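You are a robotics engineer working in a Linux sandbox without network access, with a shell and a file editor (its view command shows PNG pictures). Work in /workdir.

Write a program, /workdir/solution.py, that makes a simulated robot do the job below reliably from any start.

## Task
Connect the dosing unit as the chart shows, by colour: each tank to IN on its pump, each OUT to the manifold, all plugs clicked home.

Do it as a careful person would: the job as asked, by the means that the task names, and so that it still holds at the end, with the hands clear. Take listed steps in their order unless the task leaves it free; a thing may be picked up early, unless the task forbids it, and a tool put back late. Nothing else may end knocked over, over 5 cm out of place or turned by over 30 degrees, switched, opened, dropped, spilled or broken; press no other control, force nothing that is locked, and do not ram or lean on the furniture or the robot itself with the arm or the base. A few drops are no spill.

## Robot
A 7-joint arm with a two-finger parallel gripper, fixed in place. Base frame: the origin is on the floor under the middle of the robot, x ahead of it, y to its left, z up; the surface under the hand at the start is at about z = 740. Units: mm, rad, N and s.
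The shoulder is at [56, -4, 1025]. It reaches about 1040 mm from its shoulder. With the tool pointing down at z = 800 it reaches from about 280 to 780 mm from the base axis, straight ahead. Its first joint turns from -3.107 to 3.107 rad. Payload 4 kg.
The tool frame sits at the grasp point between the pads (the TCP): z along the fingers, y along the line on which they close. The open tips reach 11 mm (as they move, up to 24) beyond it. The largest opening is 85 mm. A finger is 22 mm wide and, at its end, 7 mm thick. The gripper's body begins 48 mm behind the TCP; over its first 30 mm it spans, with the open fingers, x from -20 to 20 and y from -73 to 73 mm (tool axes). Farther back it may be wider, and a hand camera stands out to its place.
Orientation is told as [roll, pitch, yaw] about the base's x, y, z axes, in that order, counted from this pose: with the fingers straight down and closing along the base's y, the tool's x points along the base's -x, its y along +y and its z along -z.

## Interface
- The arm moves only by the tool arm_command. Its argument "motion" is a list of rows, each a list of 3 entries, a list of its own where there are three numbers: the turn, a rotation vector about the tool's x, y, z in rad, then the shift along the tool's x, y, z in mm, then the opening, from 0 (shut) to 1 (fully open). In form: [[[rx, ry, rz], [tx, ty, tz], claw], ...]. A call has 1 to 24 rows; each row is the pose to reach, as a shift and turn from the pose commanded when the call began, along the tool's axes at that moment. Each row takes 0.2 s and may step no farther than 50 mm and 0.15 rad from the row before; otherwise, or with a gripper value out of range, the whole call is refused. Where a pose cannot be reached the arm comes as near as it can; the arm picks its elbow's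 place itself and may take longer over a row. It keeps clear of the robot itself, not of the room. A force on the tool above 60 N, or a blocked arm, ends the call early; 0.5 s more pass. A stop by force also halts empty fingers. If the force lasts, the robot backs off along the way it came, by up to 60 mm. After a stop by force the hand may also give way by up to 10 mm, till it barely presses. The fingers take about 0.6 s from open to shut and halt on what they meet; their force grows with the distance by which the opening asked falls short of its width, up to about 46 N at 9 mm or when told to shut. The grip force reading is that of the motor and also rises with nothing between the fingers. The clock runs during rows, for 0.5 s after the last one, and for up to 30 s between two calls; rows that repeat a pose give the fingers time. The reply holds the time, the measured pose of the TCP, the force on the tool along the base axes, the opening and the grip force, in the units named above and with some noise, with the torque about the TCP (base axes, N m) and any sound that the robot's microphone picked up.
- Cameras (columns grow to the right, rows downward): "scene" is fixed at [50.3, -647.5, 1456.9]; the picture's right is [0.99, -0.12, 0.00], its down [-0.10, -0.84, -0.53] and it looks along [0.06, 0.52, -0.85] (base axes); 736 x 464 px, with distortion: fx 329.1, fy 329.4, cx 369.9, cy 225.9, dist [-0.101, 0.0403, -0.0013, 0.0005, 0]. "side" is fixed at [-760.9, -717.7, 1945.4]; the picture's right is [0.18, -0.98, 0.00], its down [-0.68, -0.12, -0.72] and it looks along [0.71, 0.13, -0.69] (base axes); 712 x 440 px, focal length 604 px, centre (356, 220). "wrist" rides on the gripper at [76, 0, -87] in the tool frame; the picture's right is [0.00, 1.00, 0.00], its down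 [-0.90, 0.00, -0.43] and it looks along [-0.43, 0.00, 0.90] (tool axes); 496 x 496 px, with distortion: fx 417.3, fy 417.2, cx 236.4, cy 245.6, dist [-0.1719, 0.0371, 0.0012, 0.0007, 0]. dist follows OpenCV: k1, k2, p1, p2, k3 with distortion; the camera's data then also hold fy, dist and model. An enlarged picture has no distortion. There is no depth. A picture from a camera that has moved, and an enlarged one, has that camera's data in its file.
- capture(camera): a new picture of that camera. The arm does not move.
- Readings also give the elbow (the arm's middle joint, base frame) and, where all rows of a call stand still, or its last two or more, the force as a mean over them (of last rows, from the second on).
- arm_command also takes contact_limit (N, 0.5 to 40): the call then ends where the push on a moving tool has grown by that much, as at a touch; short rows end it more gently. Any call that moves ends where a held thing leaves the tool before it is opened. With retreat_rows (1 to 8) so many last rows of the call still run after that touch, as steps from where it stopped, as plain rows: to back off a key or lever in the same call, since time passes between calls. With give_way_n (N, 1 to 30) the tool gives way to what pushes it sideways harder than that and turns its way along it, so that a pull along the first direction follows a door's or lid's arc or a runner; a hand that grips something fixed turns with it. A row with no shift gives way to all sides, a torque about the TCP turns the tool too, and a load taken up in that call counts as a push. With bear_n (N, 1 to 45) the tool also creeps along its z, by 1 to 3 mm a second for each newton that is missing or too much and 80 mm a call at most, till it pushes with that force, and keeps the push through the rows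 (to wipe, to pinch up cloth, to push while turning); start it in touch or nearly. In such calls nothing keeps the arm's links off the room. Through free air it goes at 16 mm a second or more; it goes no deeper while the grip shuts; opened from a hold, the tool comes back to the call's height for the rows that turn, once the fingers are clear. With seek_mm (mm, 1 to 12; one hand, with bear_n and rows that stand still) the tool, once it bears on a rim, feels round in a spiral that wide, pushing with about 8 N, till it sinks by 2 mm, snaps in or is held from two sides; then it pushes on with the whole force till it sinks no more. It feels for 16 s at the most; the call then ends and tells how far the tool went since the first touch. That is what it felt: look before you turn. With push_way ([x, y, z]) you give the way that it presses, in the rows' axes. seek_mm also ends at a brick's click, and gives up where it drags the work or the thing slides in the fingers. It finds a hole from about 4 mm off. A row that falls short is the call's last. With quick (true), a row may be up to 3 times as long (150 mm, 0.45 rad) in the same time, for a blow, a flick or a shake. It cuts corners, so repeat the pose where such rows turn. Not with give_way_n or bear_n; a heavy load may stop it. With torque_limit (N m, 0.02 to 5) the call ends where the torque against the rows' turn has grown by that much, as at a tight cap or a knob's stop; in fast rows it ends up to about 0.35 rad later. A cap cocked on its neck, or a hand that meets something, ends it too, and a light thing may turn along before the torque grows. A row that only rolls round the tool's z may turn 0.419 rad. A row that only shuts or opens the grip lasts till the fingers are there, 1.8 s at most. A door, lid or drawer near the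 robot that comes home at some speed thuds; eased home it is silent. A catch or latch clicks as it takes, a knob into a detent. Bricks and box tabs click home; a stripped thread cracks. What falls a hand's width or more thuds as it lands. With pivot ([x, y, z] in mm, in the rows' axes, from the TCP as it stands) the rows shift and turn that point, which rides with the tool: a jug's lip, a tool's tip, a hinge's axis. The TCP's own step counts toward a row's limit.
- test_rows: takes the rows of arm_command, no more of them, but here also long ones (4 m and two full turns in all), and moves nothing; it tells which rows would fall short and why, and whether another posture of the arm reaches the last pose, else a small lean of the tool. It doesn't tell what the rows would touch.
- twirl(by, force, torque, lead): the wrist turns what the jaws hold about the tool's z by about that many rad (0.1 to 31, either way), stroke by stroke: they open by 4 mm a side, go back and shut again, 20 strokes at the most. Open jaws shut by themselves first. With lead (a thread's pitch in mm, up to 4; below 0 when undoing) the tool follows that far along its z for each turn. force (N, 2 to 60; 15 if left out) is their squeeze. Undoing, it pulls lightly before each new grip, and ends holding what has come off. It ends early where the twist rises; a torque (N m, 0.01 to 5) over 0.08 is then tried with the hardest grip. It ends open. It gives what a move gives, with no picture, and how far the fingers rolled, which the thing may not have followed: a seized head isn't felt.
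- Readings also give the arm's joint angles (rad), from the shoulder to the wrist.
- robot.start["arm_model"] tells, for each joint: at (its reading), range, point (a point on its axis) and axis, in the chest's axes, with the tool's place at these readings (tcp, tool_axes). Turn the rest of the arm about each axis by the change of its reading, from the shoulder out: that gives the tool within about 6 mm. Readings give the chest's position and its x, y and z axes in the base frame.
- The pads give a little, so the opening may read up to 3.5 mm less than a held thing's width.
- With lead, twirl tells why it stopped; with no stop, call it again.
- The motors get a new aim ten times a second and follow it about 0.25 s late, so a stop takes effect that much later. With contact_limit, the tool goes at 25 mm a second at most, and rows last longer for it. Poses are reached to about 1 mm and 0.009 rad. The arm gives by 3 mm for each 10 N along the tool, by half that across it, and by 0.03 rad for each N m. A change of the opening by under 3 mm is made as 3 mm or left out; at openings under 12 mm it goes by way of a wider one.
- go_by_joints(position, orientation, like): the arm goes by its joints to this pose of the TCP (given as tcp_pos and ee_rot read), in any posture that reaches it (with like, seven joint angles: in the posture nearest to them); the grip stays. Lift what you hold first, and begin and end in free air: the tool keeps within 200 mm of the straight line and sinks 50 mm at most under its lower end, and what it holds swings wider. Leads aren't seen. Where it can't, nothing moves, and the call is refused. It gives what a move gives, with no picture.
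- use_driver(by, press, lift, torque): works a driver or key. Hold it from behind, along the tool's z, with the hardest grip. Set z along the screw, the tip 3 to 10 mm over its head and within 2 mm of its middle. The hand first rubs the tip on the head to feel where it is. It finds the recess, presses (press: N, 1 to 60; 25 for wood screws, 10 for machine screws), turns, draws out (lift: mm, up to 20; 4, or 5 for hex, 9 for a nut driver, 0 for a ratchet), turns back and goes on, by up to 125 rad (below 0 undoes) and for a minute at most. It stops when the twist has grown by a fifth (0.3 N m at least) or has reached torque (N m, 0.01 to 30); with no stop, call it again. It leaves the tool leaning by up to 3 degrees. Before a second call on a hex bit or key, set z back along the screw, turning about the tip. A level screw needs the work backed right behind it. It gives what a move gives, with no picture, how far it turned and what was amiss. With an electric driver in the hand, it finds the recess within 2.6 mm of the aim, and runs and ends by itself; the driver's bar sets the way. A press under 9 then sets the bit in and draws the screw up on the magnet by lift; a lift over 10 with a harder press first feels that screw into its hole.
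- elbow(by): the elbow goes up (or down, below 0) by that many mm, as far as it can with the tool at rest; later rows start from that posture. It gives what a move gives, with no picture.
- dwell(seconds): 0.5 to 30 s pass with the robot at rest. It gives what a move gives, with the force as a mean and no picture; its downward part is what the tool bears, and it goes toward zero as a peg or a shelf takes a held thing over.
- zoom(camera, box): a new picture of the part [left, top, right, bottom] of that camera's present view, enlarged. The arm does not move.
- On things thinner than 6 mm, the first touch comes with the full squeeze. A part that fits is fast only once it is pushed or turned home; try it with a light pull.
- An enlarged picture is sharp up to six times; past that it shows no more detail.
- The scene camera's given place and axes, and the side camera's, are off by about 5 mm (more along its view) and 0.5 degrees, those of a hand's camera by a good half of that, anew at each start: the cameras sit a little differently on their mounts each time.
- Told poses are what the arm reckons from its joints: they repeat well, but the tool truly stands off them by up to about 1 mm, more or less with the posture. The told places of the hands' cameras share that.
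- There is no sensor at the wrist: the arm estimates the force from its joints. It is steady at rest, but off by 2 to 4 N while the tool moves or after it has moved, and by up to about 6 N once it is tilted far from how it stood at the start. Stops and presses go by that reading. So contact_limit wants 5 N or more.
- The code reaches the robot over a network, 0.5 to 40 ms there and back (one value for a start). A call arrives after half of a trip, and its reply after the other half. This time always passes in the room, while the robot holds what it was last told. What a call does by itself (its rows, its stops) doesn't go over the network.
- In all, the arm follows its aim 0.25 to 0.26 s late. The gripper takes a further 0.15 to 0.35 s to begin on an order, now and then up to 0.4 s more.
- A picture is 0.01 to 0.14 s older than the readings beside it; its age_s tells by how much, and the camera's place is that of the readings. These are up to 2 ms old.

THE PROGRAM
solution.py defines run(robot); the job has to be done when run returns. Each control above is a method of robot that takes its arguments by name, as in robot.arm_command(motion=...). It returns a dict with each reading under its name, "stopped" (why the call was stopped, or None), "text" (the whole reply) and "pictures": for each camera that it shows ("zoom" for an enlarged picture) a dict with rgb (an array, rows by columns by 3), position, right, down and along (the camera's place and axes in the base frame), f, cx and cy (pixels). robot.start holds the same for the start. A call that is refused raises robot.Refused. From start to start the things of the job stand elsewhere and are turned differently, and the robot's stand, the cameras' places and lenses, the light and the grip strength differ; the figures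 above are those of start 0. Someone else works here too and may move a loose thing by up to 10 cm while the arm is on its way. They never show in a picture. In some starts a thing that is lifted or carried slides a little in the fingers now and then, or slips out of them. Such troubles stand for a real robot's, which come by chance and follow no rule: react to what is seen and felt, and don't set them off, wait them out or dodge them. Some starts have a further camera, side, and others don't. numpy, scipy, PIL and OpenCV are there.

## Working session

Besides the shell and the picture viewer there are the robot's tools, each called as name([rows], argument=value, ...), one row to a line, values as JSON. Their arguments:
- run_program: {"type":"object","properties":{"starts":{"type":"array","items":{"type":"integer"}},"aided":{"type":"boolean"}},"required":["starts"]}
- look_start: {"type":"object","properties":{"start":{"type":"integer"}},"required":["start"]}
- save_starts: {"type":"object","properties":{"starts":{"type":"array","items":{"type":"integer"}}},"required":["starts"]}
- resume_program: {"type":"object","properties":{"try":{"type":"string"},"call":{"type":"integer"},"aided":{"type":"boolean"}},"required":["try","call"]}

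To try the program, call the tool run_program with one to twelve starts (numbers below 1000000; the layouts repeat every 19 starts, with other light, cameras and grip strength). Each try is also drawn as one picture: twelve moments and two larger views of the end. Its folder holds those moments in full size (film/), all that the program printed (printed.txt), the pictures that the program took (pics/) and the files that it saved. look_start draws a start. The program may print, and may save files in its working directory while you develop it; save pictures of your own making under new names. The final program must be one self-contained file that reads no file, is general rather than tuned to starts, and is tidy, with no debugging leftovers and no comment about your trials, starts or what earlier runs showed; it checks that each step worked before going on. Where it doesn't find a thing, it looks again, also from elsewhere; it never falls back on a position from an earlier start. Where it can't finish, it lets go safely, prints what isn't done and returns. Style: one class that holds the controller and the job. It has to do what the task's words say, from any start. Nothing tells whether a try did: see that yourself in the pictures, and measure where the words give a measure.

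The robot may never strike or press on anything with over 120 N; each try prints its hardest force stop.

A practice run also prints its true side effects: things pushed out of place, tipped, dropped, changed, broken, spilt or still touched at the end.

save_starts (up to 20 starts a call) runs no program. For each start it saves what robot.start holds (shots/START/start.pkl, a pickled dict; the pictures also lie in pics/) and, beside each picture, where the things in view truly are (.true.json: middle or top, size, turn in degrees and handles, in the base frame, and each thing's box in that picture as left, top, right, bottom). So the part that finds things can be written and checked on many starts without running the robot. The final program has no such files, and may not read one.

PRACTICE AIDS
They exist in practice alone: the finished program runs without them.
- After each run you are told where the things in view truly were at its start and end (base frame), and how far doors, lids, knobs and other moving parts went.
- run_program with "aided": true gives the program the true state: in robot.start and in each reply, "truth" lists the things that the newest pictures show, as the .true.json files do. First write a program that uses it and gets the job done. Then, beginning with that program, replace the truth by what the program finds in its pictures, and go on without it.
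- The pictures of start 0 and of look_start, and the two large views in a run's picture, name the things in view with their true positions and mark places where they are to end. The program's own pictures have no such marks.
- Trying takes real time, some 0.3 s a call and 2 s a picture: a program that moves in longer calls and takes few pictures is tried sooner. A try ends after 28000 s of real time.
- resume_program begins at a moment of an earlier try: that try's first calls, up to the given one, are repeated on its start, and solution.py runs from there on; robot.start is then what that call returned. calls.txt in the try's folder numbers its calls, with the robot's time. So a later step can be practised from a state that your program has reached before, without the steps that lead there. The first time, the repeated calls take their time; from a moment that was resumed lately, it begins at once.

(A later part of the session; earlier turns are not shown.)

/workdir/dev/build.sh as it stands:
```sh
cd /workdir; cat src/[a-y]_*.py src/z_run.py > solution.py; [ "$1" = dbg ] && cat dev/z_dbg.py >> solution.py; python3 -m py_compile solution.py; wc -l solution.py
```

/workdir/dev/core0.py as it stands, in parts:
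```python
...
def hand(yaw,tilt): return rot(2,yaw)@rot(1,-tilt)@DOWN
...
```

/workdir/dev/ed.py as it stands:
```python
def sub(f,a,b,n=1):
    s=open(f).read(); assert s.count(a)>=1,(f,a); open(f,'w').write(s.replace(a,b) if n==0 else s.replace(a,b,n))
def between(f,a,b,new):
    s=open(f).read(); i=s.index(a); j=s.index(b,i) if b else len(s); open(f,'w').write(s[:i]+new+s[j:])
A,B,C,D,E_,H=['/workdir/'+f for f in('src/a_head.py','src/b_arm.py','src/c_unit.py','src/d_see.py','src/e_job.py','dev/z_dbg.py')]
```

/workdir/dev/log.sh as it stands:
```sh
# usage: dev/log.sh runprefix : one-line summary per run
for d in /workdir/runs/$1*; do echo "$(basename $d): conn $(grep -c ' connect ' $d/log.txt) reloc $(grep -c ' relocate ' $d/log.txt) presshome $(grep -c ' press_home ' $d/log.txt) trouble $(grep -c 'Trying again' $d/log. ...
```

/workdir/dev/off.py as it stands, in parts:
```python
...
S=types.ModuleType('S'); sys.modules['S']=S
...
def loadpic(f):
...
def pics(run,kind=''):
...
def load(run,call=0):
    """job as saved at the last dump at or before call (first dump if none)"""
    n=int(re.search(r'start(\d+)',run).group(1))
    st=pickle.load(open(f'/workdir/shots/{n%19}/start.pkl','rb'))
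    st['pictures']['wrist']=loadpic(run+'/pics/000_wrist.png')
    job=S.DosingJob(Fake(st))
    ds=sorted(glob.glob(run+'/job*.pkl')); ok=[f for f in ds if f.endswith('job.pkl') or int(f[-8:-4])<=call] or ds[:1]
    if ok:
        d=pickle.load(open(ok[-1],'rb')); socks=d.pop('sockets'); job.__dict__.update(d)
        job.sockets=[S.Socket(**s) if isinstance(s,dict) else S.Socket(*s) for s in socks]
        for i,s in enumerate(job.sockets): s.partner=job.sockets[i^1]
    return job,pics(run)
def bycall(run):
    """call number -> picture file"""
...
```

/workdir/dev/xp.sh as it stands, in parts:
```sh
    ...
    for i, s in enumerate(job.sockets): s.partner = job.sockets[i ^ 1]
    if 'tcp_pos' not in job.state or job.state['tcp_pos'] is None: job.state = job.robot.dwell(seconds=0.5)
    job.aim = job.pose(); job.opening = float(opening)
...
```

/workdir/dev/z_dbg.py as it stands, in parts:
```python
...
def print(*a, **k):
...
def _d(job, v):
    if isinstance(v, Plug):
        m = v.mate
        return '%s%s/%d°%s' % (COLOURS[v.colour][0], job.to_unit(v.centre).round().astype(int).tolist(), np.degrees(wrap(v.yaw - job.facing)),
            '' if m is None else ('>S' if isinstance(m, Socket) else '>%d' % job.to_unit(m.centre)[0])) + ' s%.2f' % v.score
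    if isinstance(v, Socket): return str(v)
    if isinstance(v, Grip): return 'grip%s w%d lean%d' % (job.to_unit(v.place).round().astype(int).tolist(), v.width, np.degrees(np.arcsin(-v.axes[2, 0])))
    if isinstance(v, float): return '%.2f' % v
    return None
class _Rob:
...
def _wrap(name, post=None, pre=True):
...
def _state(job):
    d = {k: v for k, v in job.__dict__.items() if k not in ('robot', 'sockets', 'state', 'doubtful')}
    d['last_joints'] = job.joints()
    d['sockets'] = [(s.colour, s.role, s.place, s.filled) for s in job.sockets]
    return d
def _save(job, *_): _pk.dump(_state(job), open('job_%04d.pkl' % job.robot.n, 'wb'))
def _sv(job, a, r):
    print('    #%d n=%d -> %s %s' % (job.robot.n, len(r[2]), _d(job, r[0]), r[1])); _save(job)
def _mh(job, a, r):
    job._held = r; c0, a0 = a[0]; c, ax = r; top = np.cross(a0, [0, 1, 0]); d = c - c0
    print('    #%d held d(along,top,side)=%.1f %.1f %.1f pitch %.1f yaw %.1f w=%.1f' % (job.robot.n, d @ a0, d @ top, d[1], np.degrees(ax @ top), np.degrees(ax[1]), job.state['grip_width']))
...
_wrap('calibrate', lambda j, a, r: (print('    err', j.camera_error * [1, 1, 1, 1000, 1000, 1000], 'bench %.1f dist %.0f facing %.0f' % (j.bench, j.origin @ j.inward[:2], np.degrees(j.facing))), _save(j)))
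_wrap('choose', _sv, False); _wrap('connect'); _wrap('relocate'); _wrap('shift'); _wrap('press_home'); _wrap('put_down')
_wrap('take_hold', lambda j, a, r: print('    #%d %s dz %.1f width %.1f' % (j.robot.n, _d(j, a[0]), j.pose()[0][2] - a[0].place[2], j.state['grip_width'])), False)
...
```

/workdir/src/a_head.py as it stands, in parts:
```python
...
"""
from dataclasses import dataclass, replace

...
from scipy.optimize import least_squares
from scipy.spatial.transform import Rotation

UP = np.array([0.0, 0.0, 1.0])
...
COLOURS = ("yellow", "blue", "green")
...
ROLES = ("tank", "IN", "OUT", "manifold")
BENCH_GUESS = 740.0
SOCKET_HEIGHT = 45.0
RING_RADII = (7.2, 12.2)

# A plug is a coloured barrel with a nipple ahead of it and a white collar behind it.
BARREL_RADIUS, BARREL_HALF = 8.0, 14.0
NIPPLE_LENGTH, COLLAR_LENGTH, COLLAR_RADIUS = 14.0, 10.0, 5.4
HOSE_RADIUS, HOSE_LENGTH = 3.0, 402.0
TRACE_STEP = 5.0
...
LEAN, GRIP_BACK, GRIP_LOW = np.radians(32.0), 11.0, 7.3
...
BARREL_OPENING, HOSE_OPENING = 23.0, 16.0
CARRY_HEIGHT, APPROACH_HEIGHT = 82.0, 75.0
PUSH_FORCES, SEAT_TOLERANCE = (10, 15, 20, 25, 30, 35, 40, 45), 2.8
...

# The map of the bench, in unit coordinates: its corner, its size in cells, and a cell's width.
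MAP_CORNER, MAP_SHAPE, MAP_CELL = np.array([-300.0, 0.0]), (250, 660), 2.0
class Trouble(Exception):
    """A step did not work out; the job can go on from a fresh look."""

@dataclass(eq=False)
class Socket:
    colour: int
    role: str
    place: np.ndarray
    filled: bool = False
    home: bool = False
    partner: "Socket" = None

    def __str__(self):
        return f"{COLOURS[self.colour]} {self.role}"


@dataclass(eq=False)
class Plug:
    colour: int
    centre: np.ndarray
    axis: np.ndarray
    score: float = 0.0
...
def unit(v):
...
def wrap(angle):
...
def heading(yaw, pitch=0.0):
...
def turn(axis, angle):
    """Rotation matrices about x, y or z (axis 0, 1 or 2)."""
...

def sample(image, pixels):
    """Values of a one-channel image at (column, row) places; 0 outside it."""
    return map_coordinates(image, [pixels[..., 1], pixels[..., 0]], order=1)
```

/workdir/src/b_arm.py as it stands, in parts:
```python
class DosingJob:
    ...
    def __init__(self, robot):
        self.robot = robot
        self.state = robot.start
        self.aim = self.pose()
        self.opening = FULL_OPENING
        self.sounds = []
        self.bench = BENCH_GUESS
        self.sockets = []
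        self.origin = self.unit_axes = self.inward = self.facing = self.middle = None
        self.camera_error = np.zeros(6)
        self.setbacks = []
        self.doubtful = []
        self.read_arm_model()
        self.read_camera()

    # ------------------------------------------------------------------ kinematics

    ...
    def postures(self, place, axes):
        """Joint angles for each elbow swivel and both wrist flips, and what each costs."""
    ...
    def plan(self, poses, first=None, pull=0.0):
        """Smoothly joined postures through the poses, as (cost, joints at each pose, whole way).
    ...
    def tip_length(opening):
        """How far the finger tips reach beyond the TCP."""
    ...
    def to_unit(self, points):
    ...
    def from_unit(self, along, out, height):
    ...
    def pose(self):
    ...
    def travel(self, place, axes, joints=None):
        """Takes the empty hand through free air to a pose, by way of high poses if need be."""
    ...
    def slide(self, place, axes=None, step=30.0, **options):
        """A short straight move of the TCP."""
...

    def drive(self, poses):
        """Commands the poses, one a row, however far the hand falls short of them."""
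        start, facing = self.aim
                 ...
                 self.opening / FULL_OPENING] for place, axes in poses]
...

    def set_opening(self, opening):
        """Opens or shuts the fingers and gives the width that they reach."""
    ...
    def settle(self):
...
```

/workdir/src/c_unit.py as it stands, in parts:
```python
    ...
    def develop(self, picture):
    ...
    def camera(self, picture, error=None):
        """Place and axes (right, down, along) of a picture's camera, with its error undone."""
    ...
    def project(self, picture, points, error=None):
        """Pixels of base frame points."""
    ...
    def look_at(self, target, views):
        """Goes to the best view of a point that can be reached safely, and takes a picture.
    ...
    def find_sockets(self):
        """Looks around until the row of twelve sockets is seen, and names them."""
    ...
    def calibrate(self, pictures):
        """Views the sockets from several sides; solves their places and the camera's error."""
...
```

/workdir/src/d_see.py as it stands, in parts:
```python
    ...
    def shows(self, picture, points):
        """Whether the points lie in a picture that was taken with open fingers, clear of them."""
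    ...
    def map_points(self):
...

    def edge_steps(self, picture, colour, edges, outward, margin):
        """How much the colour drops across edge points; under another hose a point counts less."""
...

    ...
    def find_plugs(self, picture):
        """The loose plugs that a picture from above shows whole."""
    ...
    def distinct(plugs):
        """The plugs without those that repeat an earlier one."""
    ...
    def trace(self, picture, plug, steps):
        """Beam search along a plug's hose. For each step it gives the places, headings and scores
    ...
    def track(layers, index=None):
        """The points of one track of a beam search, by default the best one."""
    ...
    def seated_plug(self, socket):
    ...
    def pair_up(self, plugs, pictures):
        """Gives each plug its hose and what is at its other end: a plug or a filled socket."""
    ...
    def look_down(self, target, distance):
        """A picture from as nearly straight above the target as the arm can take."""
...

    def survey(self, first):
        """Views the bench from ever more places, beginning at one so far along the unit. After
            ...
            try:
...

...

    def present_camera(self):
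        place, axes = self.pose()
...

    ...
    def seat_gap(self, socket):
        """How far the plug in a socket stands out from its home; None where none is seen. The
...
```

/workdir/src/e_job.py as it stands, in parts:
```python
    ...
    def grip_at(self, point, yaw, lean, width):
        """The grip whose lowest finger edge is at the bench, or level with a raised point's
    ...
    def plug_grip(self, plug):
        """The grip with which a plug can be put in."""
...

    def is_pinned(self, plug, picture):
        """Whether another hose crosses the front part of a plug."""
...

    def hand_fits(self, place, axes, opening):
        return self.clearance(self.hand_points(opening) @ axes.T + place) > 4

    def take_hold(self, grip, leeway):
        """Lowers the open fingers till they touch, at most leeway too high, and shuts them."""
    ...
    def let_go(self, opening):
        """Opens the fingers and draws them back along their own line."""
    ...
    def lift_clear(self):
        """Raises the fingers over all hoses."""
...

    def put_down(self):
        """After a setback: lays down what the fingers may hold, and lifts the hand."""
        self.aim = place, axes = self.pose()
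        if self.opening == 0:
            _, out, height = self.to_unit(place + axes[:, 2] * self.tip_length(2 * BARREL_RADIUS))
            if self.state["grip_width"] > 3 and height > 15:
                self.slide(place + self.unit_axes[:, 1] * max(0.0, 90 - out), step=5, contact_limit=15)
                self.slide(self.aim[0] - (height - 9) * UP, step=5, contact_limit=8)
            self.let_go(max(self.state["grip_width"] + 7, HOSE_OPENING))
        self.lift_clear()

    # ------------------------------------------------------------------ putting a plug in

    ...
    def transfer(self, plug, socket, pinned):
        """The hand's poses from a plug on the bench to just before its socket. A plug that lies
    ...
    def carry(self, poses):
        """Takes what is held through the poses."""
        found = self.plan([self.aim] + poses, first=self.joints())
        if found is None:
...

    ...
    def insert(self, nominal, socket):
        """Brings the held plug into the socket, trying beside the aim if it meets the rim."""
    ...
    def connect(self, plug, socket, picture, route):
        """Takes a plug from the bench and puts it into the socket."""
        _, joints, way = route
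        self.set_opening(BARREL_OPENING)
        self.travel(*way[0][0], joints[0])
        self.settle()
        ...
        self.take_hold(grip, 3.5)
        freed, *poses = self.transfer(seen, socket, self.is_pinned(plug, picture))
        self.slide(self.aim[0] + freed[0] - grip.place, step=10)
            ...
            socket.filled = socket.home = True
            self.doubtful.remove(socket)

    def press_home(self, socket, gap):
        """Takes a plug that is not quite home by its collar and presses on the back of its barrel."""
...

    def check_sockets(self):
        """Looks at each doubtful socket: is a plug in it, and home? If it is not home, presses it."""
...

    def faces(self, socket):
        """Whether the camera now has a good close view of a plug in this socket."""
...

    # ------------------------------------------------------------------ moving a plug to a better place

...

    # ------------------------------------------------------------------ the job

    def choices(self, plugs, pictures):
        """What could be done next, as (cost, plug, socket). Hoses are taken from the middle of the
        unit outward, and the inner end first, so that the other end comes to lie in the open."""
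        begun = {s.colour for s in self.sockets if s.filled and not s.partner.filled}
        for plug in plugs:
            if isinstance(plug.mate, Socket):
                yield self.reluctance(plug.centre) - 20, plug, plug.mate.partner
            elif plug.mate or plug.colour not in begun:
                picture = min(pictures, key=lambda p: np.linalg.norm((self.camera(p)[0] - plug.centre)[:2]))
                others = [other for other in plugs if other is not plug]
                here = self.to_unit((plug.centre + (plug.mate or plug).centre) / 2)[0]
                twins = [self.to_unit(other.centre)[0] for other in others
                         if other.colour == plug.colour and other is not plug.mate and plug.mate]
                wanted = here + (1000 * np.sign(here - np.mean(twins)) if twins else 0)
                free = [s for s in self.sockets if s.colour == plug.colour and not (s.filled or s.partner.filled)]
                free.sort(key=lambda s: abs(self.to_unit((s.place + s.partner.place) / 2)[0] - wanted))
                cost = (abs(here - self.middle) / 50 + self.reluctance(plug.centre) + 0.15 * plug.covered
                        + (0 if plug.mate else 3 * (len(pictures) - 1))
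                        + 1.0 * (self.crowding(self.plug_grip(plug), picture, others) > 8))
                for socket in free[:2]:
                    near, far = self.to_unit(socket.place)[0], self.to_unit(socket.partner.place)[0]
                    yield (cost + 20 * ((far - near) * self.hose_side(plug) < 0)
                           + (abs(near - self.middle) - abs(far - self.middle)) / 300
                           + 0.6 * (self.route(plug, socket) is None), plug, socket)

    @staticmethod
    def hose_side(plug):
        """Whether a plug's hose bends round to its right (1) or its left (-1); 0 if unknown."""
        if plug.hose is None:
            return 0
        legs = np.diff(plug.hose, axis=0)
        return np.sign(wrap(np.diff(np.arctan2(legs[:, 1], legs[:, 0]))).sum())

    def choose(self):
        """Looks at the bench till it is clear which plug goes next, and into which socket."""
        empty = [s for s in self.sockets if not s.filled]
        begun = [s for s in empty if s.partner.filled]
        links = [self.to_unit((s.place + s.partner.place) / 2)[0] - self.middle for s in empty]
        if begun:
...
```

View /workdir/dev/v.png

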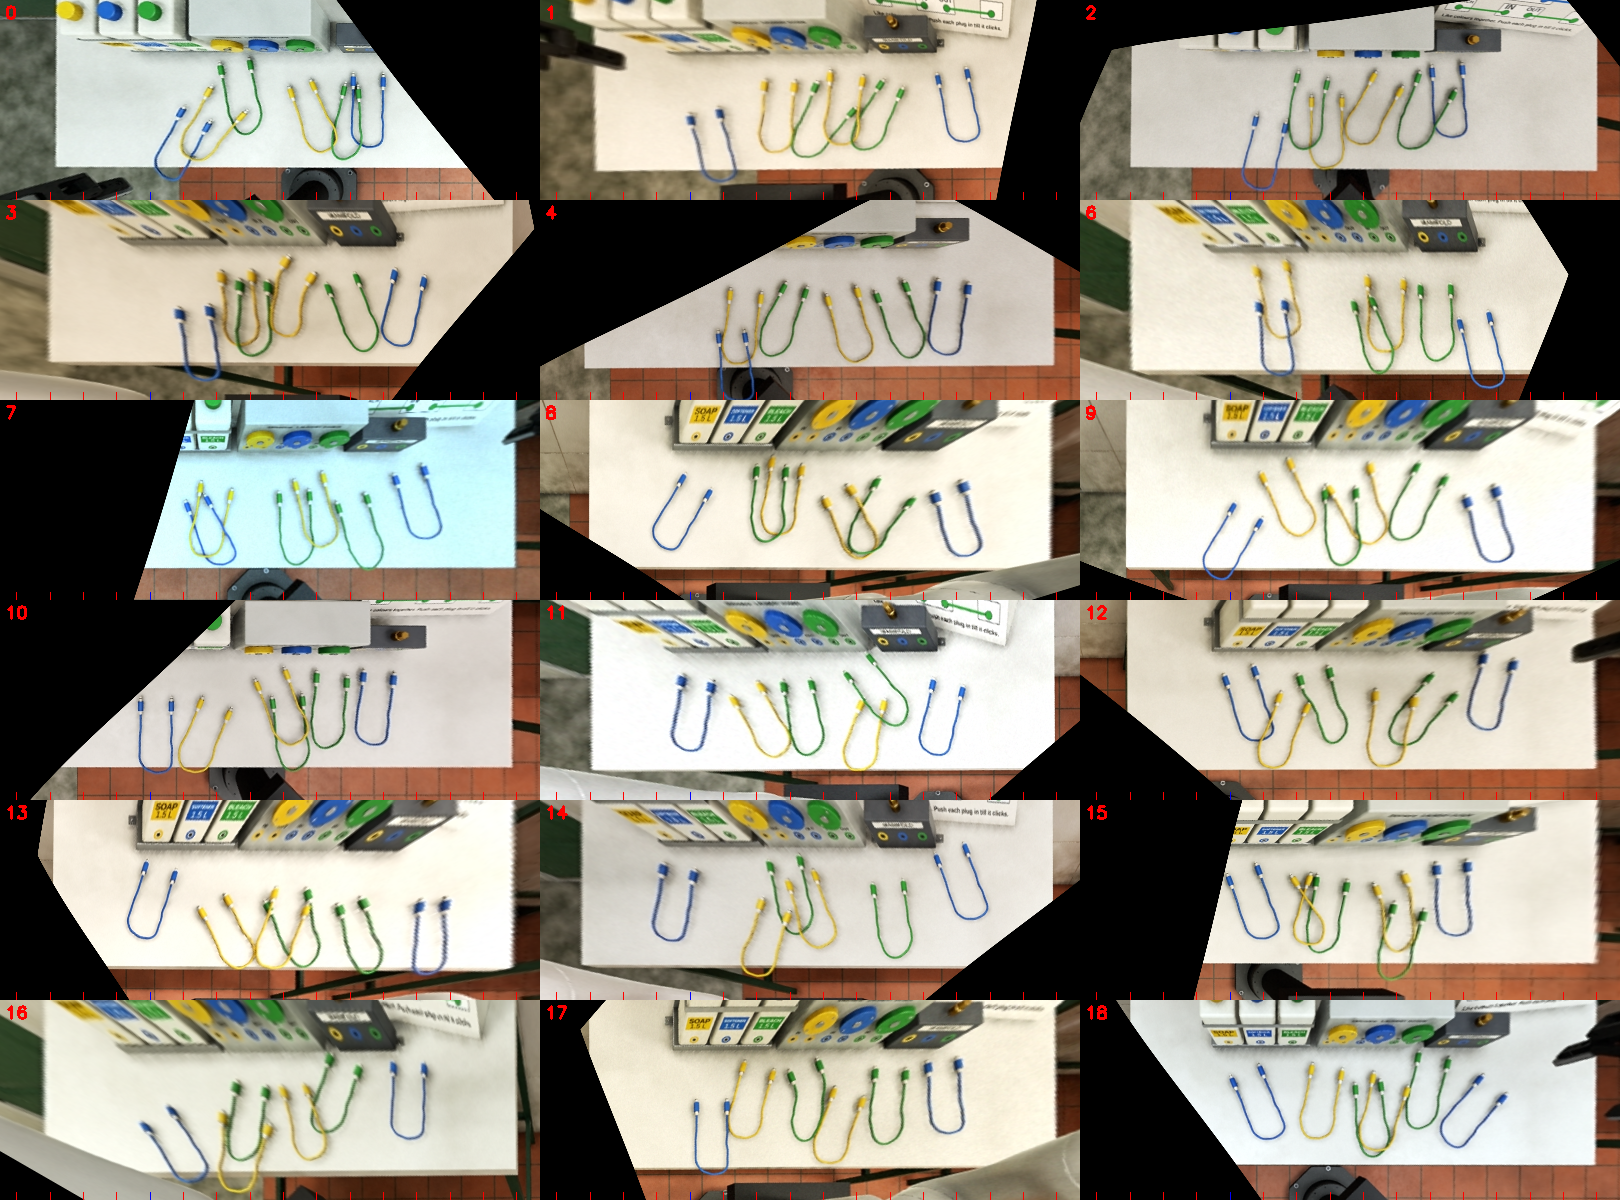

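```bash
cd /workdir; cp -r src dev/src_013
python3 - <<'E'
import sys; sys.path.insert(0,'/workdir/dev')
from ed import *
s=open(E_).read()
i=s.index("    # ------------------------------------------------------------------ moving a plug to a better place")
open(E_,'w').write(s[:i])
open('/workdir/src/f_lay.py','w').write('''    # ------------------------------------------------------------------ moving hoses on the bench

    @staticmethod
    def outline(plug):
        """Points along a plug, its hose as far as it is known, and the plug at its other end."""
        ends = [end for end in (plug, plug.mate) if isinstance(end, Plug)]
        return np.vstack([end.centre + np.outer(np.arange(-24, 29, 4), end.axis) for end in ends]
                         + ([] if plug.hose is None else [plug.hose]))

    def free_room(self, plug, pictures):
        """A map of the distance to the nearest other hose, or to the ground under a connected one."""
        points = self.map_points()
        taken, nearest = np.zeros(MAP_SHAPE, np.uint8), np.full(MAP_SHAPE, np.inf)
        for picture in pictures:
            away = np.linalg.norm((points - self.camera(picture)[0])[..., :2], axis=-1)
            better = self.shows(picture, points) & (away < nearest)
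            nearest[better] = away[better]
            taken[better] = sample(picture["any"], self.project(picture, points[better])) > 0.45
        for cell in self.map_cells(self.outline(plug)):
            cv2.circle(taken, np.round(cell).astype(int).tolist(), int(12 / MAP_CELL), 0, -1)
        taken[self.under_arcs(points)] = 1
        return cv2.distanceTransform(1 - taken, cv2.DIST_L2, 5) * MAP_CELL

    def under_arcs(self, points):
        """Whether the points lie between the unit and a hose that is connected at both ends."""
        along, out, _ = np.moveaxis(self.to_unit(points), -1, 0)
        inside = np.zeros(along.shape, bool)
        for link in self.links:
            if link.inner.filled and link.outer.filled:
                a, b = self.to_unit(np.array([link.inner.place, link.outer.place]))[:, 0]
                bulge = 0.42 * np.sqrt(max(HOSE_LENGTH ** 2 - (b - a) ** 2, 1.0))
                inside |= np.hypot((2 * along - a - b) / (b - a), np.maximum(0, out - 38) / bulge) < 1
        return inside

    def on_table(self, points):
        """How far inside the bench's edges, and the unit's face, the points lie."""
        along, out, _ = np.moveaxis(self.to_unit(points), -1, 0)
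        return np.minimum(self.middle + BENCH_BEYOND - np.abs(along - self.middle),
                          np.minimum(out, BENCH_DEPTH - out))

    def cramped(self, centres, yaws):
        """A cost for plugs that lie where the leaning hand comes near the limits of its reach."""
        wrists = centres + (self.lengths[2] + 24) * heading(yaws + np.pi, np.pi / 2 - LEAN)
        span = np.linalg.norm(wrists - self.shoulder, axis=-1)
        return (np.maximum(0, 300 - span) + np.maximum(0, span + 70 - self.lengths[:2].sum())) / 15

    def reluctance(self, points):
        """A cost for points near which something has been tried in vain."""
        return sum(0.8 * (np.linalg.norm((points - place)[..., :2], axis=-1) < 14) for place in self.setbacks)

    def pose_grid(self, alongs, outs, turns):
        """All combinations of places on the bench and headings, as points and yaws."""
        along, out, yaw = (grid.ravel() for grid in np.meshgrid(alongs, outs, self.facing + np.radians(turns)))
        return (np.column_stack([along, out, np.full(len(out), BARREL_RADIUS)]) @ self.unit_axes.T
                + np.append(self.origin, self.bench)), yaw

    def best_spots(self, socket, centres, yaws, cost):
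        """The few best of these plug poses that differ and from which the socket can be reached."""
        cost = cost + self.cramped(centres, yaws) + self.reluctance(centres)
        spots = []
        for i in np.argsort(cost)[:300]:
            spot = Plug(socket.colour, centres[i], heading(yaws[i]), -cost[i])
            if (all(np.linalg.norm(spot.centre - s.centre) > 25 or abs(spot.yaw - s.yaw) > 0.3 for s in spots)
                    and self.route(spot, socket)):
                spots.append(spot)
                if len(spots) == 5:
                    break
        return spots

    def berth_spots(self, link, room):
        """Poses for the inner plug of a link's hose, with room for the whole hose in its berth."""
        along, out, _ = self.to_unit(link.berth.centre)
        centres, yaws = self.pose_grid(along + np.arange(-60, 61, 10), out + np.arange(-30, 31, 10),
                                       -link.side * np.arange(5, 56, 10))
        shapes = centres[:, None] + np.einsum("nij,kj->nki", turn(2, yaws), resting_hose(
            np.arange(-50, HOSE_LENGTH + 51, 15), link.side)[0])
        gaps = sample(room, self.map_cells(shapes))
        cost = (np.maximum(0, 36 - gaps.min(1)) / 10 + (gaps < 10).sum(1) / 4
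                + np.maximum(0, 35 - self.on_table(shapes).min(1)) / 5
                + np.linalg.norm(centres - link.berth.centre, axis=1) / 60 + np.abs(wrap(yaws - link.berth.yaw)))
        return self.best_spots(link.inner, centres, yaws, cost)

    def loose_end_spots(self, plug, socket, room):
        """Poses for a plug whose hose is plugged in at the other end. The hose springs back toward
        its resting shape, so they lie near that end."""
        anchor = self.to_unit(plug.mate.place)[0]
        side = np.sign(self.to_unit(socket.place)[0] - anchor)
        centres, yaws = self.pose_grid(anchor + side * np.arange(60, 301, 10), np.arange(60, 271, 10),
                                       -side * np.arange(-15, 91, 15))
        line = centres[:, None] + heading(yaws)[:, None] * [[-30], [-12], [0], [20]]
        gaps = (sample(room, self.map_cells(line)) + [12, 0, 4, 14]).min(1)
        rest = self.from_unit(anchor + side * HOSE_WIDTH, 50, BARREL_RADIUS)
        stretch = np.linalg.norm(centres - rest, axis=1)
        cost = (np.maximum(0, 50 - gaps) / 12 + np.maximum(0, 27 - gaps) / 2 + np.maximum(0, stretch - 130) / 25
                + np.linalg.norm(centres - plug.centre, axis=1) / 200
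                + (wrap(self.facing - yaws) * side - stretch / 200) ** 2)
        return self.best_spots(socket, centres, yaws, cost)

    def spare_grips(self, holds, colour, others, picture):
        """Grips at the holds (drawback, point, heading, width) as (cost, hold, grip), the best first."""
        grips = []
        for hold in holds:
            drawback, point, yaw, width = hold
            if self.on_table(point) < 12:
                continue
            own = sample(picture["tint"][colour], self.project(picture, point[None]))[0]
            for facing in (yaw, yaw + np.pi):
                for lean in (0.0, 0.35, -0.35):
                    grip = self.grip_at(point, facing, lean, width)
                    if (self.hand_fits(grip.place, grip.axes, grip.opening)
                            and np.isfinite(self.postures(grip.place, grip.axes)[1]).any()):
                        crowding = min(self.crowding(grip, picture, others), 60)
                        grips.append((drawback + abs(lean) + 0.1 * abs(wrap(facing - self.facing))
                                      + 3 * (own < 0.5) + self.reluctance(point)
                                      + crowding / (24 if width > BARREL_RADIUS else 12), hold, grip))
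        return sorted(grips, key=lambda option: option[0])[:25]

    @staticmethod
    def hose_hold(hose, index, drawback):
        """A hold on a traced hose, heading toward the plug that the trace began at."""
        way = hose[index - 2] - hose[index + 2]
        return drawback, hose[index], np.arctan2(way[1], way[0]), 2 * HOSE_RADIUS

    def drags(self, plug, spots, others, picture):
        """Ways to move a plug to one of the spots, holding its barrel or the hose near it, as
        (cost, point, grip, poses). From under another hose it is first drawn out backward."""
        hose = self.track(self.trace(picture, plug, 36))
        crossing = self.crossed_at(plug, picture)
        holds = [(0.0, plug.centre + shift * plug.axis, plug.yaw, 2 * BARREL_RADIUS) for shift in (-9, -3, 3, 9)]
        holds += [self.hose_hold(hose, i, 0.6 + i / 7) for i in range(3, len(hose) - 2)]
        for cost, (_, point, yaw, _), grip in self.spare_grips(holds, plug.colour, others, picture):
            behind = np.linalg.norm(point - plug.centre - (BARREL_HALF + NIPPLE_LENGTH) * plug.axis)
            trapped = behind < crossing + 10
            freed = grip.place + 3 * UP - (0 if trapped or not crossing else crossing + 15) * heading(yaw)
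            for spot in spots:
                swivel = turn(2, wrap(spot.yaw - plug.yaw))
                drop, axes = spot.centre + swivel @ (grip.place - plug.centre), swivel @ grip.axes
                if not isinstance(plug.mate, Socket) or all(
                        np.linalg.norm(place - self.seated_plug(plug.mate).tail) < HOSE_LENGTH - behind
                        for place in (freed, drop)):
                    yield (cost - spot.score + 4 * trapped, point, grip,
                           [(freed, grip.axes), (freed + 45 * UP, grip.axes), (drop + 45 * UP, axes), (drop, axes)])

    def lifts(self, plug, link, spots, others, picture):
        """Ways to lift a loose hose by its middle, so that both plugs hang, and to lay it down with
        its inner plug on one of the spots; as (cost, point, grip, poses)."""
        hose = plug.hose
        legs = np.diff(hose[15:-15], axis=0)
        bend = np.sign(wrap(np.diff(np.arctan2(legs[:, 1], legs[:, 0]))).sum())
        if bend != link.side:
            hose = hose[::-1]
        middle = len(hose) // 2
        holds = [self.hose_hold(hose, middle + i, abs(i) / 7) for i in range(-14, 15)]
        ahead = (plug.centre + plug.mate.centre) / 2 - hose[middle]
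        buried = self.under_arcs(self.outline(plug)).any()
        for cost, (_, point, yaw, _), grip in self.spare_grips(holds, plug.colour, others, picture):
            offset = (np.linalg.norm(hose - point, axis=1).argmin() - middle) * TRACE_STEP
            (resting,), (resting_yaw,) = resting_hose(np.array([HOSE_LENGTH / 2 + offset]), link.side)
            height = (HOSE_LENGTH / 2 + abs(offset) + 50) * UP
            first = grip.place + (20 * UP - 70 * unit(ahead) if buried else 0.1 * ahead + 0.3 * height)
            top = grip.place + (0.0 if buried else 0.6) * ahead + height + 30 * UP
            for spot in spots:
                swivel = turn(2, wrap(spot.yaw + resting_yaw - yaw))
                drop = (spot.centre + turn(2, spot.yaw) @ resting) * [1, 1, 0] + swivel @ (grip.place - point * [1, 1, 0])
                way = [drop + reach * spot.axis + share * height
                       for reach, share in ((235, 1.1), (195, 0.7), (110, 0.3), (0, 0))]
                yield (cost - spot.score, point, grip,
                       [(first, grip.axes), (top, grip.axes), *((place, swivel @ grip.axes) for place in way)])

    def shift(self, options):
        """Carries out the best feasible one of the ways to move a hose."""
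        for _, point, grip, poses in sorted(options, key=lambda option: option[0])[:80]:
            drop, axes = poses[-1]
            poses = [(grip.place + APPROACH_HEIGHT * UP, grip.axes), *poses[:-1], (drop + 15 * UP, axes)]
            found = self.hand_fits(drop, axes, grip.opening) and self.plan(poses, pull=0.05)
            if found and all(self.hand_fits(*pose, grip.opening) for pose, _ in found[2]):
                break
        else:
            raise Trouble("found no way to move a hose")
        self.setbacks.append(point)
        self.set_opening(grip.opening)
        self.travel(*poses[0], found[1][0])
        self.slide(grip.place + 50 * UP, grip.axes)
        self.take_hold(grip, 8.0)
        raised = (self.aim[0][2] - grip.place[2]) * UP
        for place, facing in poses[1:3]:
            self.pull(place + raised, facing)
        self.carry(poses[3:4])
        self.settle()
        self.carry(poses[4:])
        self.slide(drop + raised, step=2, contact_limit=7)
        self.let_go(grip.opening)
        self.lift_clear()

''')
open('/workdir/src/g_job.py','w').write('''    # ------------------------------------------------------------------ the job

    def plan_links(self):
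        """Orders the links from the middle of the unit outward and gives each hose a berth on the
        bench, beyond those before it. So no plug comes to lie under a connected hose."""
        def offset(socket):
            return self.to_unit(socket.place)[0] - self.middle

        pairs = [(s, s.partner) for s in self.sockets if s.role in ("IN", "OUT")]
        for inner, outer in sorted(pairs, key=lambda pair: abs(offset(pair[0]) + offset(pair[1]))):
            side = np.sign(offset(outer))
            rank = sum(link.side == side for link in self.links)
            place = self.from_unit(self.middle + side * (165 + 168 * rank), 105 if rank else 80, BARREL_RADIUS)
            self.links.append(Link(inner, outer, side, Plug(inner.colour, place, heading(self.facing - side * 0.6))))

    def link_for(self, plug, plugs):
        """The open link that a loose hose is meant for: of two hoses of a colour, the one that lies
        farther toward an end of the unit goes to the link on that side."""
        twins = [other.centre for other in plugs if other.colour == plug.colour and other not in (plug, plug.mate)]
        here = self.to_unit(plug.centre + (plug.mate or plug).centre)[0] - self.to_unit(np.zeros(3))[0]
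        side = here / 2 - (self.to_unit(np.mean(twins, axis=0))[0] if twins else self.middle)
        return max((link for link in self.links if link.inner.colour == plug.colour and link.ends_in == 0),
                   key=lambda link: link.side * side, default=None)

    def inner_end(self, plug, link):
        """The plug of a loose hose that lies toward the middle of the unit."""
        return min(plug, plug.mate or plug, key=lambda end: link.side * self.to_unit(end.centre)[0])

    def is_berthed(self, plug, link, plugs):
        """Whether a hose, given by its inner plug, lies in its berth and clear of the others."""
        if plug.hose is None:
            return False
        along, out, _ = self.to_unit(plug.mate.centre)
        others = [self.outline(other) for other in plugs if other not in (plug, plug.mate)]
        return (abs((plug.centre - link.berth.centre) @ self.unit_axes[:, 0]) < 80
                and -10 < out - self.to_unit(link.berth.centre)[1] < 120
                and 30 < link.side * (along - self.to_unit(plug.centre)[0]) < 170
                and not self.under_arcs(self.outline(plug)).any()
                and all(cdist(self.outline(plug), other).min() > 10 for other in others))

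    def berth(self, plug, link, spots):
        """Moves a loose hose, given by its inner plug, to its berth."""
        link.moves += 1
        middle = plug.centre if plug.hose is None else plug.hose.mean(0)
        picture = self.look_down(middle, 420)
        seen = self.find_plugs(picture)
        self.pair_up(seen, [picture])
        plug, others = self.recognise(plug, seen)
        options = [] if plug.hose is None else list(self.lifts(plug, link, spots, others, picture))
        options += [(cost + 5, *way) for cost, *way in self.drags(plug, spots, others, picture)]
        self.expected.append(spots[0].centre if spots else middle)
        self.shift(options)

    def can_take(self, plug, socket, others, picture, leeway=8):
        """The route by which a plug can be put in from where it lies, or None."""
        if (self.crowding(self.plug_grip(plug), picture, others) <= leeway and self.reluctance(plug.centre) < 1.5
                and plug.score > 0 and self.crossed_at(plug, picture) < 25):
            return self.route(plug, socket, self.crossed_at(plug, picture) > 0)
        return None

    def begin_link(self):
        """With no hose half connected: moves a hose to its berth or, once all lie there, puts in
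        the first plug of the next link."""
        waiting = [link for link in self.links if link.ends_in == 0]
        plugs, pictures = self.survey(lambda seen: sum(p.hose is not None for p in seen) >= 2 * len(waiting))
        loose = [(plug, self.link_for(plug, plugs)) for plug in plugs]
        loose = [(plug, link) for plug, link in loose if link and plug is self.inner_end(plug, link)]
        strays = []
        for plug, link in loose:
            if link.moves < BERTH_TRIES and not self.is_berthed(plug, link, plugs):
                spots = self.berth_spots(link, self.free_room(plug, pictures))
                if spots:
                    strays.append((0.5 * plug.covered + 4 * (plug.hose is None) + link.moves - spots[0].score
                                   - np.linalg.norm(plug.centre - link.berth.centre) / 200, plug, link, spots))
        if strays:
            return self.berth(*min(strays, key=lambda stray: stray[0])[1:])
        if not loose:
            raise Trouble("found no plug to go on with")
        plug, link = min(loose, key=lambda pair: (self.links.index(pair[1]), pair[0].hose is None))
        seen, others, picture = self.inspect(plug)
        route = self.can_take(seen, link.inner, others, picture, 8 + 10 * link.moves)
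        if route:
            return self.connect(seen, link.inner, picture, route)
        self.berth(plug, link, self.berth_spots(link, self.free_room(plug, pictures)))

    def finish_link(self, link):
        """Puts in the second plug of a link, or first moves it to where it can be taken."""
        filled = link.inner if link.inner.filled else link.outer
        socket = filled.partner
        plugs, pictures = self.survey(lambda seen: any(plug.mate is filled for plug in seen),
                                      0.6 * socket.place + 0.4 * filled.place)
        plug = next((plug for plug in plugs if plug.mate is filled), None) or self.loose_end(filled, plugs, pictures)
        plug, others, picture = self.inspect(plug)
        route = self.can_take(plug, socket, others, picture, 8 + 20 * link.drags)
        if route:
            return self.connect(plug, socket, picture, route)
        link.drags += 1
        spots = self.loose_end_spots(plug, socket, self.free_room(plug, pictures + [picture]))
        self.shift(self.drags(plug, spots, others, picture))

    def advance(self):
        """Takes one step of the job; tells whether there was one left."""
        if any("pop" in sound for sound in self.sounds):
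            self.sounds.clear()
            self.doubtful += [socket for socket in self.sockets if socket.filled]
        begun = [link for link in self.links if link.ends_in == 1]
        if self.doubtful:
            self.check_socket()
        elif begun:
            self.checked = False
            self.finish_link(begun[0])
        elif any(link.ends_in == 0 for link in self.links):
            self.checked = False
            self.begin_link()
        elif not self.checked:
            self.doubtful, self.checked = list(self.sockets), True
        else:
            return False
        return True

    def run(self):
        try:
            self.calibrate(self.find_sockets())
        except Trouble as trouble:
            print(f"Nothing is connected: {trouble}.")
            return
        self.plan_links()
        failures = 0
        for _ in range(MOST_STEPS):
            try:
                if not self.advance():
                    break
                failures = 0
            except Trouble as trouble:
                print(f"Trying again: {trouble}.")
                failures += 1
                self.put_down()
                if failures == MOST_FAILURES:
                    break
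        with suppress(Trouble):
            self.look_down(self.from_unit(self.middle, 150, 0), 500)
        missing = [str(socket) for socket in self.sockets if not socket.home]
        print(f"Not clicked home: {', '.join(missing)}." if missing else "All twelve plugs are home.")
''')
sub(A,"from dataclasses","from contextlib import suppress\nfrom dataclasses")
sub(A,"from scipy.spatial.transform","from scipy.spatial.distance import cdist\nfrom scipy.spatial.transform")
sub(A,"BENCH_GUESS = 740.0\n","BENCH_GUESS = 740.0\n# How far the bench reaches out from the unit's face, and beyond its last sockets.\nBENCH_DEPTH, BENCH_BEYOND = 345.0, 300.0\n")
sub(A,"HOSE_RADIUS, HOSE_LENGTH = 3.0, 402.0","# Left alone, a hose lies in a U of this width.\nHOSE_RADIUS, HOSE_LENGTH, HOSE_WIDTH = 3.0, 402.0, 90.0")
sub(A,"# The map of the bench","MOST_STEPS, MOST_FAILURES, BERTH_TRIES = 90, 7, 3\n\n# The map of the bench")
sub(A,'''    home: bool = False
''','''    home: bool = False
    presses: int = 0
''')
sub(A,'''@dataclass(eq=False)
class Grip:''','''@dataclass(eq=False)
class Link:
    """Two sockets to be joined, the side of the unit that they lie toward (-1 or 1), and the pose
    in which the inner plug of their hose waits on the bench."""
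    inner: Socket
    outer: Socket
    side: float
    berth: Plug
    moves: int = 0
    drags: int = 0

    @property
    def ends_in(self):
        return self.inner.filled + self.outer.filled


@dataclass(eq=False)
class Grip:''')
sub(A,'''def sample(image''','''def resting_hose(lengths, side):
    """Points of a hose in its resting shape, so far along it from its first plug, and its heading
    there toward that plug. The plug lies at the origin along x, the other on its right for side 1."""
    radius = HOSE_WIDTH / 2
    leg = (HOSE_LENGTH - np.pi * radius) / 2
    angles = np.clip((lengths - leg) / radius, 0, np.pi)
    back = np.minimum(np.minimum(lengths, HOSE_LENGTH - lengths), leg) + radius * np.sin(angles)
    return (np.column_stack([-back - BARREL_HALF - COLLAR_LENGTH, side * radius * (np.cos(angles) - 1), 0 * back]),
            side * angles)


def sample(image''')
sub(B,"""        self.doubtful = []
""","""        self.doubtful = []
        self.links = []
        self.expected = []
        self.checked = False
""")
sub(B,"""    def drive(self, poses):""","""    def pull(self, place, axes):
        \"\"\"A slow straight move with something held, which ends if that is caught.\"\"\"
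        if self.slide(place, axes, step=15, contact_limit=16)["stopped"]:
            raise Trouble(f"a hose is caught or lost: {self.state['stopped']}")

    def drive(self, poses):""")
sub(B,'''        """Takes what''','''        """Takes what''') if False else None
sub(E_,'''        """Takes what is held through the poses."""
''','''        """Takes what is held through the poses."""
''')
between(E_,"    def is_pinned(","    def hand_fits(",'''    def crossed_at(self, plug, picture):
        """How far behind a plug's tip the last hose lies that crosses over it or over the first
        part of its own hose; 0 if none does."""
        front = plug.centre + np.outer(np.arange(BARREL_HALF + NIPPLE_LENGTH, -24, -TRACE_STEP), plug.axis)
        pixels = self.project(picture, np.vstack([front, self.track(self.trace(picture, plug, 20))]))
        foreign = np.delete(picture["tint"], plug.colour, axis=0).max(0)
        over = sample(cv2.dilate(foreign, np.ones((2, 2))), pixels) > 0.5
        over &= sample(picture["tint"][plug.colour], pixels) < 0.4
        return TRACE_STEP * (np.flatnonzero(over).max(initial=-1) + 1)

''')
sub(E_,"self.transfer(seen, socket, self.is_pinned(plug, picture))","self.transfer(seen, socket, self.crossed_at(plug, picture) > 0)")
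between(E_,"    def check_sockets(","    def faces(",'''    def check_socket(self):
        """Looks at the nearest doubtful socket: is a plug in it, and home? If it is not, presses it."""
        here = self.to_unit(self.pose()[0])[0]
        socket = min(self.doubtful, key=lambda s: abs(self.to_unit(s.place)[0] - here))
        socket.filled = True
        gap = self.seat_gap(socket) if self.faces(socket) else None
        for turned, steep in ((0.0, 0.75), (0.3, 0.55), (-0.3, 0.9)):
            if gap is None:
                with suppress(Trouble):
                    self.look_at(socket.place, [(3 * abs(side - turned) + 3 * abs(slope - steep) + distance / 500,
                                                 self.facing + side, slope, distance, 0.05)
                                                for side in (0, -0.3, 0.3) for slope in (0.55, 0.75, 0.9)
                                                for distance in (230, 270)])
                    gap = self.seat_gap(socket)
        socket.filled, socket.home = gap is not None, gap is not None and gap < SEAT_TOLERANCE
        if socket.filled and not socket.home and socket.presses < 4:
            socket.presses += 1
            self.press_home(socket, gap)
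        else:
            self.doubtful = [other for other in self.doubtful if other is not socket]

''')
sub(E_,"""        _, joints, way = route
""","""        _, joints, way = route
        self.setbacks.append(plug.centre)
""")
sub(E_,"""            self.doubtful.remove(socket)
""","""            self.doubtful.remove(socket)
            self.setbacks.clear()
""")
between(E_,"    def put_down(","    # ------------------------------------------------------------------ putting",'''    def put_down(self):
        """After a setback: lays down what the fingers may hold, and lifts the hand."""
        self.aim = place, axes = self.pose()
        if self.opening == 0:
            _, out, height = self.to_unit(place + axes[:, 2] * self.tip_length(2 * BARREL_RADIUS))
            if self.state["grip_width"] > 3 and height > 15:
                self.slide(place + self.unit_axes[:, 1] * max(0.0, 90 - out), step=5, contact_limit=15)
                self.slide(self.aim[0] - (height - 9) * UP, step=5, contact_limit=8)
            self.let_go(max(self.state["grip_width"] + 7, HOSE_OPENING))
        self.lift_clear()

''')
between(D,"    def survey(","    def present_camera(",'''    def survey(self, enough, first=None):
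        """Views the bench from one place after another till enough of the loose plugs are seen.
        It begins over a given point, else where plugs are expected. Gives the plugs and pictures."""
        stations = [self.from_unit(self.middle + offset, 170, 0) for offset in (-450, -225, 0, 225, 450)]
        spares = [self.from_unit(self.middle + offset, out, 0)
                  for offset, out in ((-110, 240), (-340, 240), (-520, 110), (110, 240), (340, 240), (520, 110))]
        if first is not None:
            first = self.from_unit(self.to_unit(first)[0], 170, 0)
            stations = [first] + sorted(stations + spares, key=lambda s: np.linalg.norm(s - first))[:5]
        else:
            here = self.to_unit(self.pose()[0])[0]
            wanted = {cdist([place], stations).argmin() for place in self.expected}
            order = sorted(range(len(stations)), reverse=bool(here > self.middle))
            stations = [stations[i] for i in sorted(order, key=lambda i: i not in wanted)]
            stations += [spares[i] for i in np.random.default_rng(len(self.setbacks)).permutation(6)[:2]]
        sightings, plugs, pictures = [], [], []
        for station in stations:
            try:
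                picture = self.look_down(station, 500)
            except Trouble:
                continue
            pictures.append(picture)
            eye = self.camera(picture)[0]
            sightings += [(np.linalg.norm(plug.centre[:2] - eye[:2]), plug) for plug in self.find_plugs(picture)]
            plugs = [replace(plug) for plug in
                     self.distinct([plug for _, plug in sorted(sightings, key=lambda seen: seen[0])])]
            self.pair_up(plugs, pictures)
            if enough(plugs):
                break
        if first is None:
            self.expected = [plug.hose.mean(0) for plug in plugs if plug.hose is not None]
        return plugs, pictures

    def loose_end(self, socket, plugs, pictures):
        """Where the hose from a filled socket ends, when no plug could be matched to it."""
        start = self.seated_plug(socket)
        traces = [self.trace(picture, start, int(HOSE_LENGTH / TRACE_STEP))
                  for picture in pictures if self.shows(picture, start.tail)]
        if not traces:
            raise Trouble(f"lost sight of the hose from {socket}")
        hose = self.track(max(traces, key=lambda layers: layers[-1][2].max()))[::-1]
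        axis = unit(hose[0] - hose[4])
        guess = Plug(socket.colour, hose[0] + (BARREL_HALF + COLLAR_LENGTH) * axis + 4 * UP, axis, hose=hose)
        near = [plug for plug in plugs if plug.colour == socket.colour and plug.hose is None
                and np.linalg.norm(plug.centre - guess.centre) < 120]
        return replace(min(near, key=lambda plug: np.linalg.norm(plug.centre - guess.centre), default=guess),
                       mate=socket)

    def recognise(self, plug, plugs):
        """The one of newly seen plugs that is this plug, and the others. A plug that is not seen
        again is looked for anew once; after that it is taken to be hidden."""
        same = min((p for p in plugs if p.colour == plug.colour and p.axis @ plug.axis > 0.7),
                   key=lambda p: np.linalg.norm(p.centre - plug.centre), default=None)
        if same is None or np.linalg.norm(same.centre - plug.centre) > 30:
            if not self.reluctance(plug.centre):
                self.setbacks.append(plug.centre)
                raise Trouble("a plug is no longer where it was seen")
            same = replace(plug, score=0.0)
        return same, [other for other in plugs if other not in (same, same.mate)]

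    def inspect(self, plug):
        """Looks at a plug from straight above; gives it anew, the other plugs and the picture."""
        picture = self.look_down(plug.centre, 330)
        same, others = self.recognise(plug, self.find_plugs(picture))
        return replace(same, mate=plug.mate, hose=plug.hose), others, picture

''')
sub(D,"""    def edge_steps(""","""    def map_cells(self, points):
        return (self.to_unit(points)[..., :2] - MAP_CORNER) / MAP_CELL

    def edge_steps(""")
sub(E_,'''        found = self.plan([self.aim] + poses''','''        found = self.plan([self.aim] + poses''')
sub('/workdir/src/f_lay.py',"""        self.carry(poses[3:4])
        self.settle()
        self.carry(poses[4:])
""","""        self.carry(poses[3:4])
        self.settle()
        self.carry(poses[4:])
""")
sub('/workdir/src/g_job.py',"""        here = self.to_unit(plug.centre + (plug.mate or plug).centre)[0] - self.to_unit(np.zeros(3))[0]
        side = here / 2 - (""","""        here = self.to_unit((plug.centre + (plug.mate or plug).centre) / 2)[0]
        side = here - (""")
# harness
sub(H,"if k not in ('robot', 'sockets', 'state', 'doubtful')}","if k not in ('robot', 'sockets', 'state', 'doubtful', 'links')}")
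between(H,"def _sv(","def _mh(",'''def _sv(job, a, r):
    print('    #%d survey %dp: %s' % (job.robot.n, len(r[1]), ' '.join('%s%d/%d%s' % (COLOURS[p.colour][0], *job.to_unit(p.centre)[:2], '?' if p.mate is None else 'S' if isinstance(p.mate, Socket) else '*' if p.covered > .5 else '') for p in sorted(r[0], key=lambda p: job.to_unit(p.centre)[0])))); _save(job)
''')
sub(H,"_wrap('choose', _sv, False); _wrap('connect'); _wrap('relocate'); _wrap('shift'); ","""_wrap('survey', _sv, False); _wrap('connect'); _wrap('berth'); _wrap('loose_end')
_wrap('loose_end_spots', lambda j, a, r: print('    spots', *[_d(j, s) for s in r[:2]]))
_wrap('can_take', lambda j, a, r: r or print('    cannot take: crowd %.0f crossed %.0f route %s' % (j.crowding(j.plug_grip(a[0]), a[3], a[2]), j.crossed_at(a[0], a[3]), bool(j.route(a[0], a[1])))), False)
""")
sub(H,"    if isinstance(v, Socket): return str(v)\n","    if isinstance(v, Socket): return str(v)\n    if isinstance(v, Link): return 'link ' + str(v.inner)\n    if isinstance(v, list) and v and isinstance(v[0], Plug): return 'to ' + _d(job, v[0])\n")
sub('/workdir/dev/off.py',"job.sockets=[S.Socket(**s) if isinstance(s,dict) else S.Socket(*s) for s in socks]","job.sockets=[S.Socket(**s) if isinstance(s,dict) else S.Socket(*s) for s in socks]; job.links=[]")
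sub('/workdir/dev/off.py',"    return job,pics(run)","        job.plan_links()\n    return job,pics(run)")
sub('/workdir/dev/xp.sh',"    if 'tcp_pos' not in","    job.links = []; job.plan_links(); job.__dict__.setdefault('expected', []); job.checked = False\n    for s in job.sockets: s.home = s.filled\n    if 'tcp_pos' not in")
s=open('/workdir/dev/ed.py').read(); open('/workdir/dev/ed.py','w').write(s+"F,G='/workdir/src/f_lay.py','/workdir/src/g_job.py'\n")
sub('/workdir/dev/log.sh',"reloc $(grep -c ' relocate ' $d/log.txt)","berth $(grep -c ' berth ' $d/log.txt) drag $(grep -c ' loose_end_spots ' $d/log.txt)")
E
sh dev/build.sh dbg
cat > dev/t7.py <<'E'
# offline: first survey pictures -> berth plans
import sys,time; sys.path.insert(0,'/workdir/dev')
from off import *
ims=[]
for run in sys.argv[1:]:
    job,fs=load(run,0); bc=bycall(run); ds=sorted(glob.glob(run+'/job_*')); n0,n1=[int(f[-8:-4]) for f in ds[:2]]
    ps=[job.develop(loadpic(f)) for c,f in bc.items() if n0<c<=n1]
    job.state=dict(job.state); job.state['joint angles']=job.last_joints
    plugs=job.distinct([p for q in ps for p in job.find_plugs(q)]); job.pair_up(plugs,ps)
    im=ps[0]['rgb'].copy(); t=time.time()
    for p in plugs:
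        if p.hose is None: continue
        link=job.link_for(p,plugs)
        if p is not job.inner_end(p,link): continue
        spots=job.berth_spots(link,job.free_room(p,ps))
        others=[o for o in plugs if o not in (p,p.mate)]
        opts=sorted(job.lifts(p,link,spots,others,ps[0]),key=lambda o:o[0]); ok=None
        for k,(c,pt,grip,poses) in enumerate(opts[:80]):
            drop,axes=poses[-1]
            poses=[(grip.place+75*S.UP,grip.axes),*poses[:-1],(drop+15*S.UP,axes)]
            f=job.hand_fits(drop,axes,16) and job.plan(poses,pull=.05)
            if f and all(job.hand_fits(*q,16) for q,_ in f[2]): ok=k; break
        print(run[-2:],'ybg'[p.colour],job.to_unit(p.centre)[:2].round(),link.inner,'cov %.1f'%p.covered,job.is_berthed(p,link,plugs),'spot',spots and (job.to_unit(spots[0].centre)[:2].round(),round(np.degrees(S.wrap(spots[0].yaw-job.facing))),round(spots[0].score,1)),'opt',ok,len(opts),ok is not None and ('%.1f'%c,job.to_unit(pt)[:2].round(),job.to_unit(drop)[:2].round(),'turn %d'%np.degrees(np.linalg.norm(cv2.Rodrigues(axes@grip.axes.T)[0]))),'%.0fs'%(time.time()-t))
E
python3 dev/t7.py runs/013_start46 runs/013_start49 runs/013_start54 runs/013_start57 | sed 's/np.float64//g; s/array//g'
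```

```text
1794 solution.py
46 y [406. 160.] yellow OUT cov 2.8 False spot (([523.,  80.]), -35, (-3.9)) opt 0 125 ('5.9', ([558., 255.]), ([508., 259.]), 'turn 55') 0s
46 y [330.  68.] yellow IN cov 0.7 False spot (([-143.,  105.]), 35, (-0.0)) opt 15 125 ('1.6', ([234., 241.]), ([-20., 270.]), 'turn 69') 1s
49 y [222. 111.] yellow IN cov 0.0 False spot (([-143.,  105.]), 35, (-0.0)) opt None 125 False 1s
49 y [516. 163.] yellow OUT cov 1.0 True spot (([563., 110.]), -55, (-4.6)) opt 43 90 ('9.3', ([555., 320.]), ([481., 276.]), 'turn 43') 1s
49 g [372. 105.] green IN cov 0.0 False spot (([223.,  60.]), 35, (-2.3)) opt 0 125 ('3.2', ([325., 297.]), ([272., 257.]), 'turn 42') 1s
54 y [418. 129.] yellow OUT cov 0.0 False spot (([503.,  80.]), -25, (-2.9)) opt 0 125 ('3.0', ([500., 317.]), ([459., 280.]), 'turn 40') 0s
54 g [364. 129.] green IN cov 0.0 False spot (([193.,  70.]), 35, (-3.6)) opt 25 125 ('4.4', ([282., 319.]), ([335., 259.]), 'turn 50') 1s
57 b [167. 227.] blue IN cov 0.9 False spot (([ 25., 105.]), 5, (-0.5)) opt 5 120 ('5.4', ([  6., 331.]), ([-48., 280.]), 'turn 26') 0s
57 y [272. 193.] yellow IN cov 0.0 False spot (([-143.,  105.]), 35, (-0.0)) opt None 125 False 1s
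57 y [421. 124.] yellow OUT cov 1.9 False spot (([463.,  60.]), -25, (-1.7)) opt 0 125 ('1.8', ([526., 296.]), ([420., 260.]), 'turn 51') 1s
57 g [580. 117.] green OUT cov 2.2 False spot (([859., 105.]), -35, (-0.0)) opt None 125 False 2s
57 g [298.  41.] green IN cov 1.2 False spot (([253., 100.]), 45, (-3.7)) opt 0 125 ('4.0', ([286., 248.]), ([362., 273.]), 'turn 30') 2s
```

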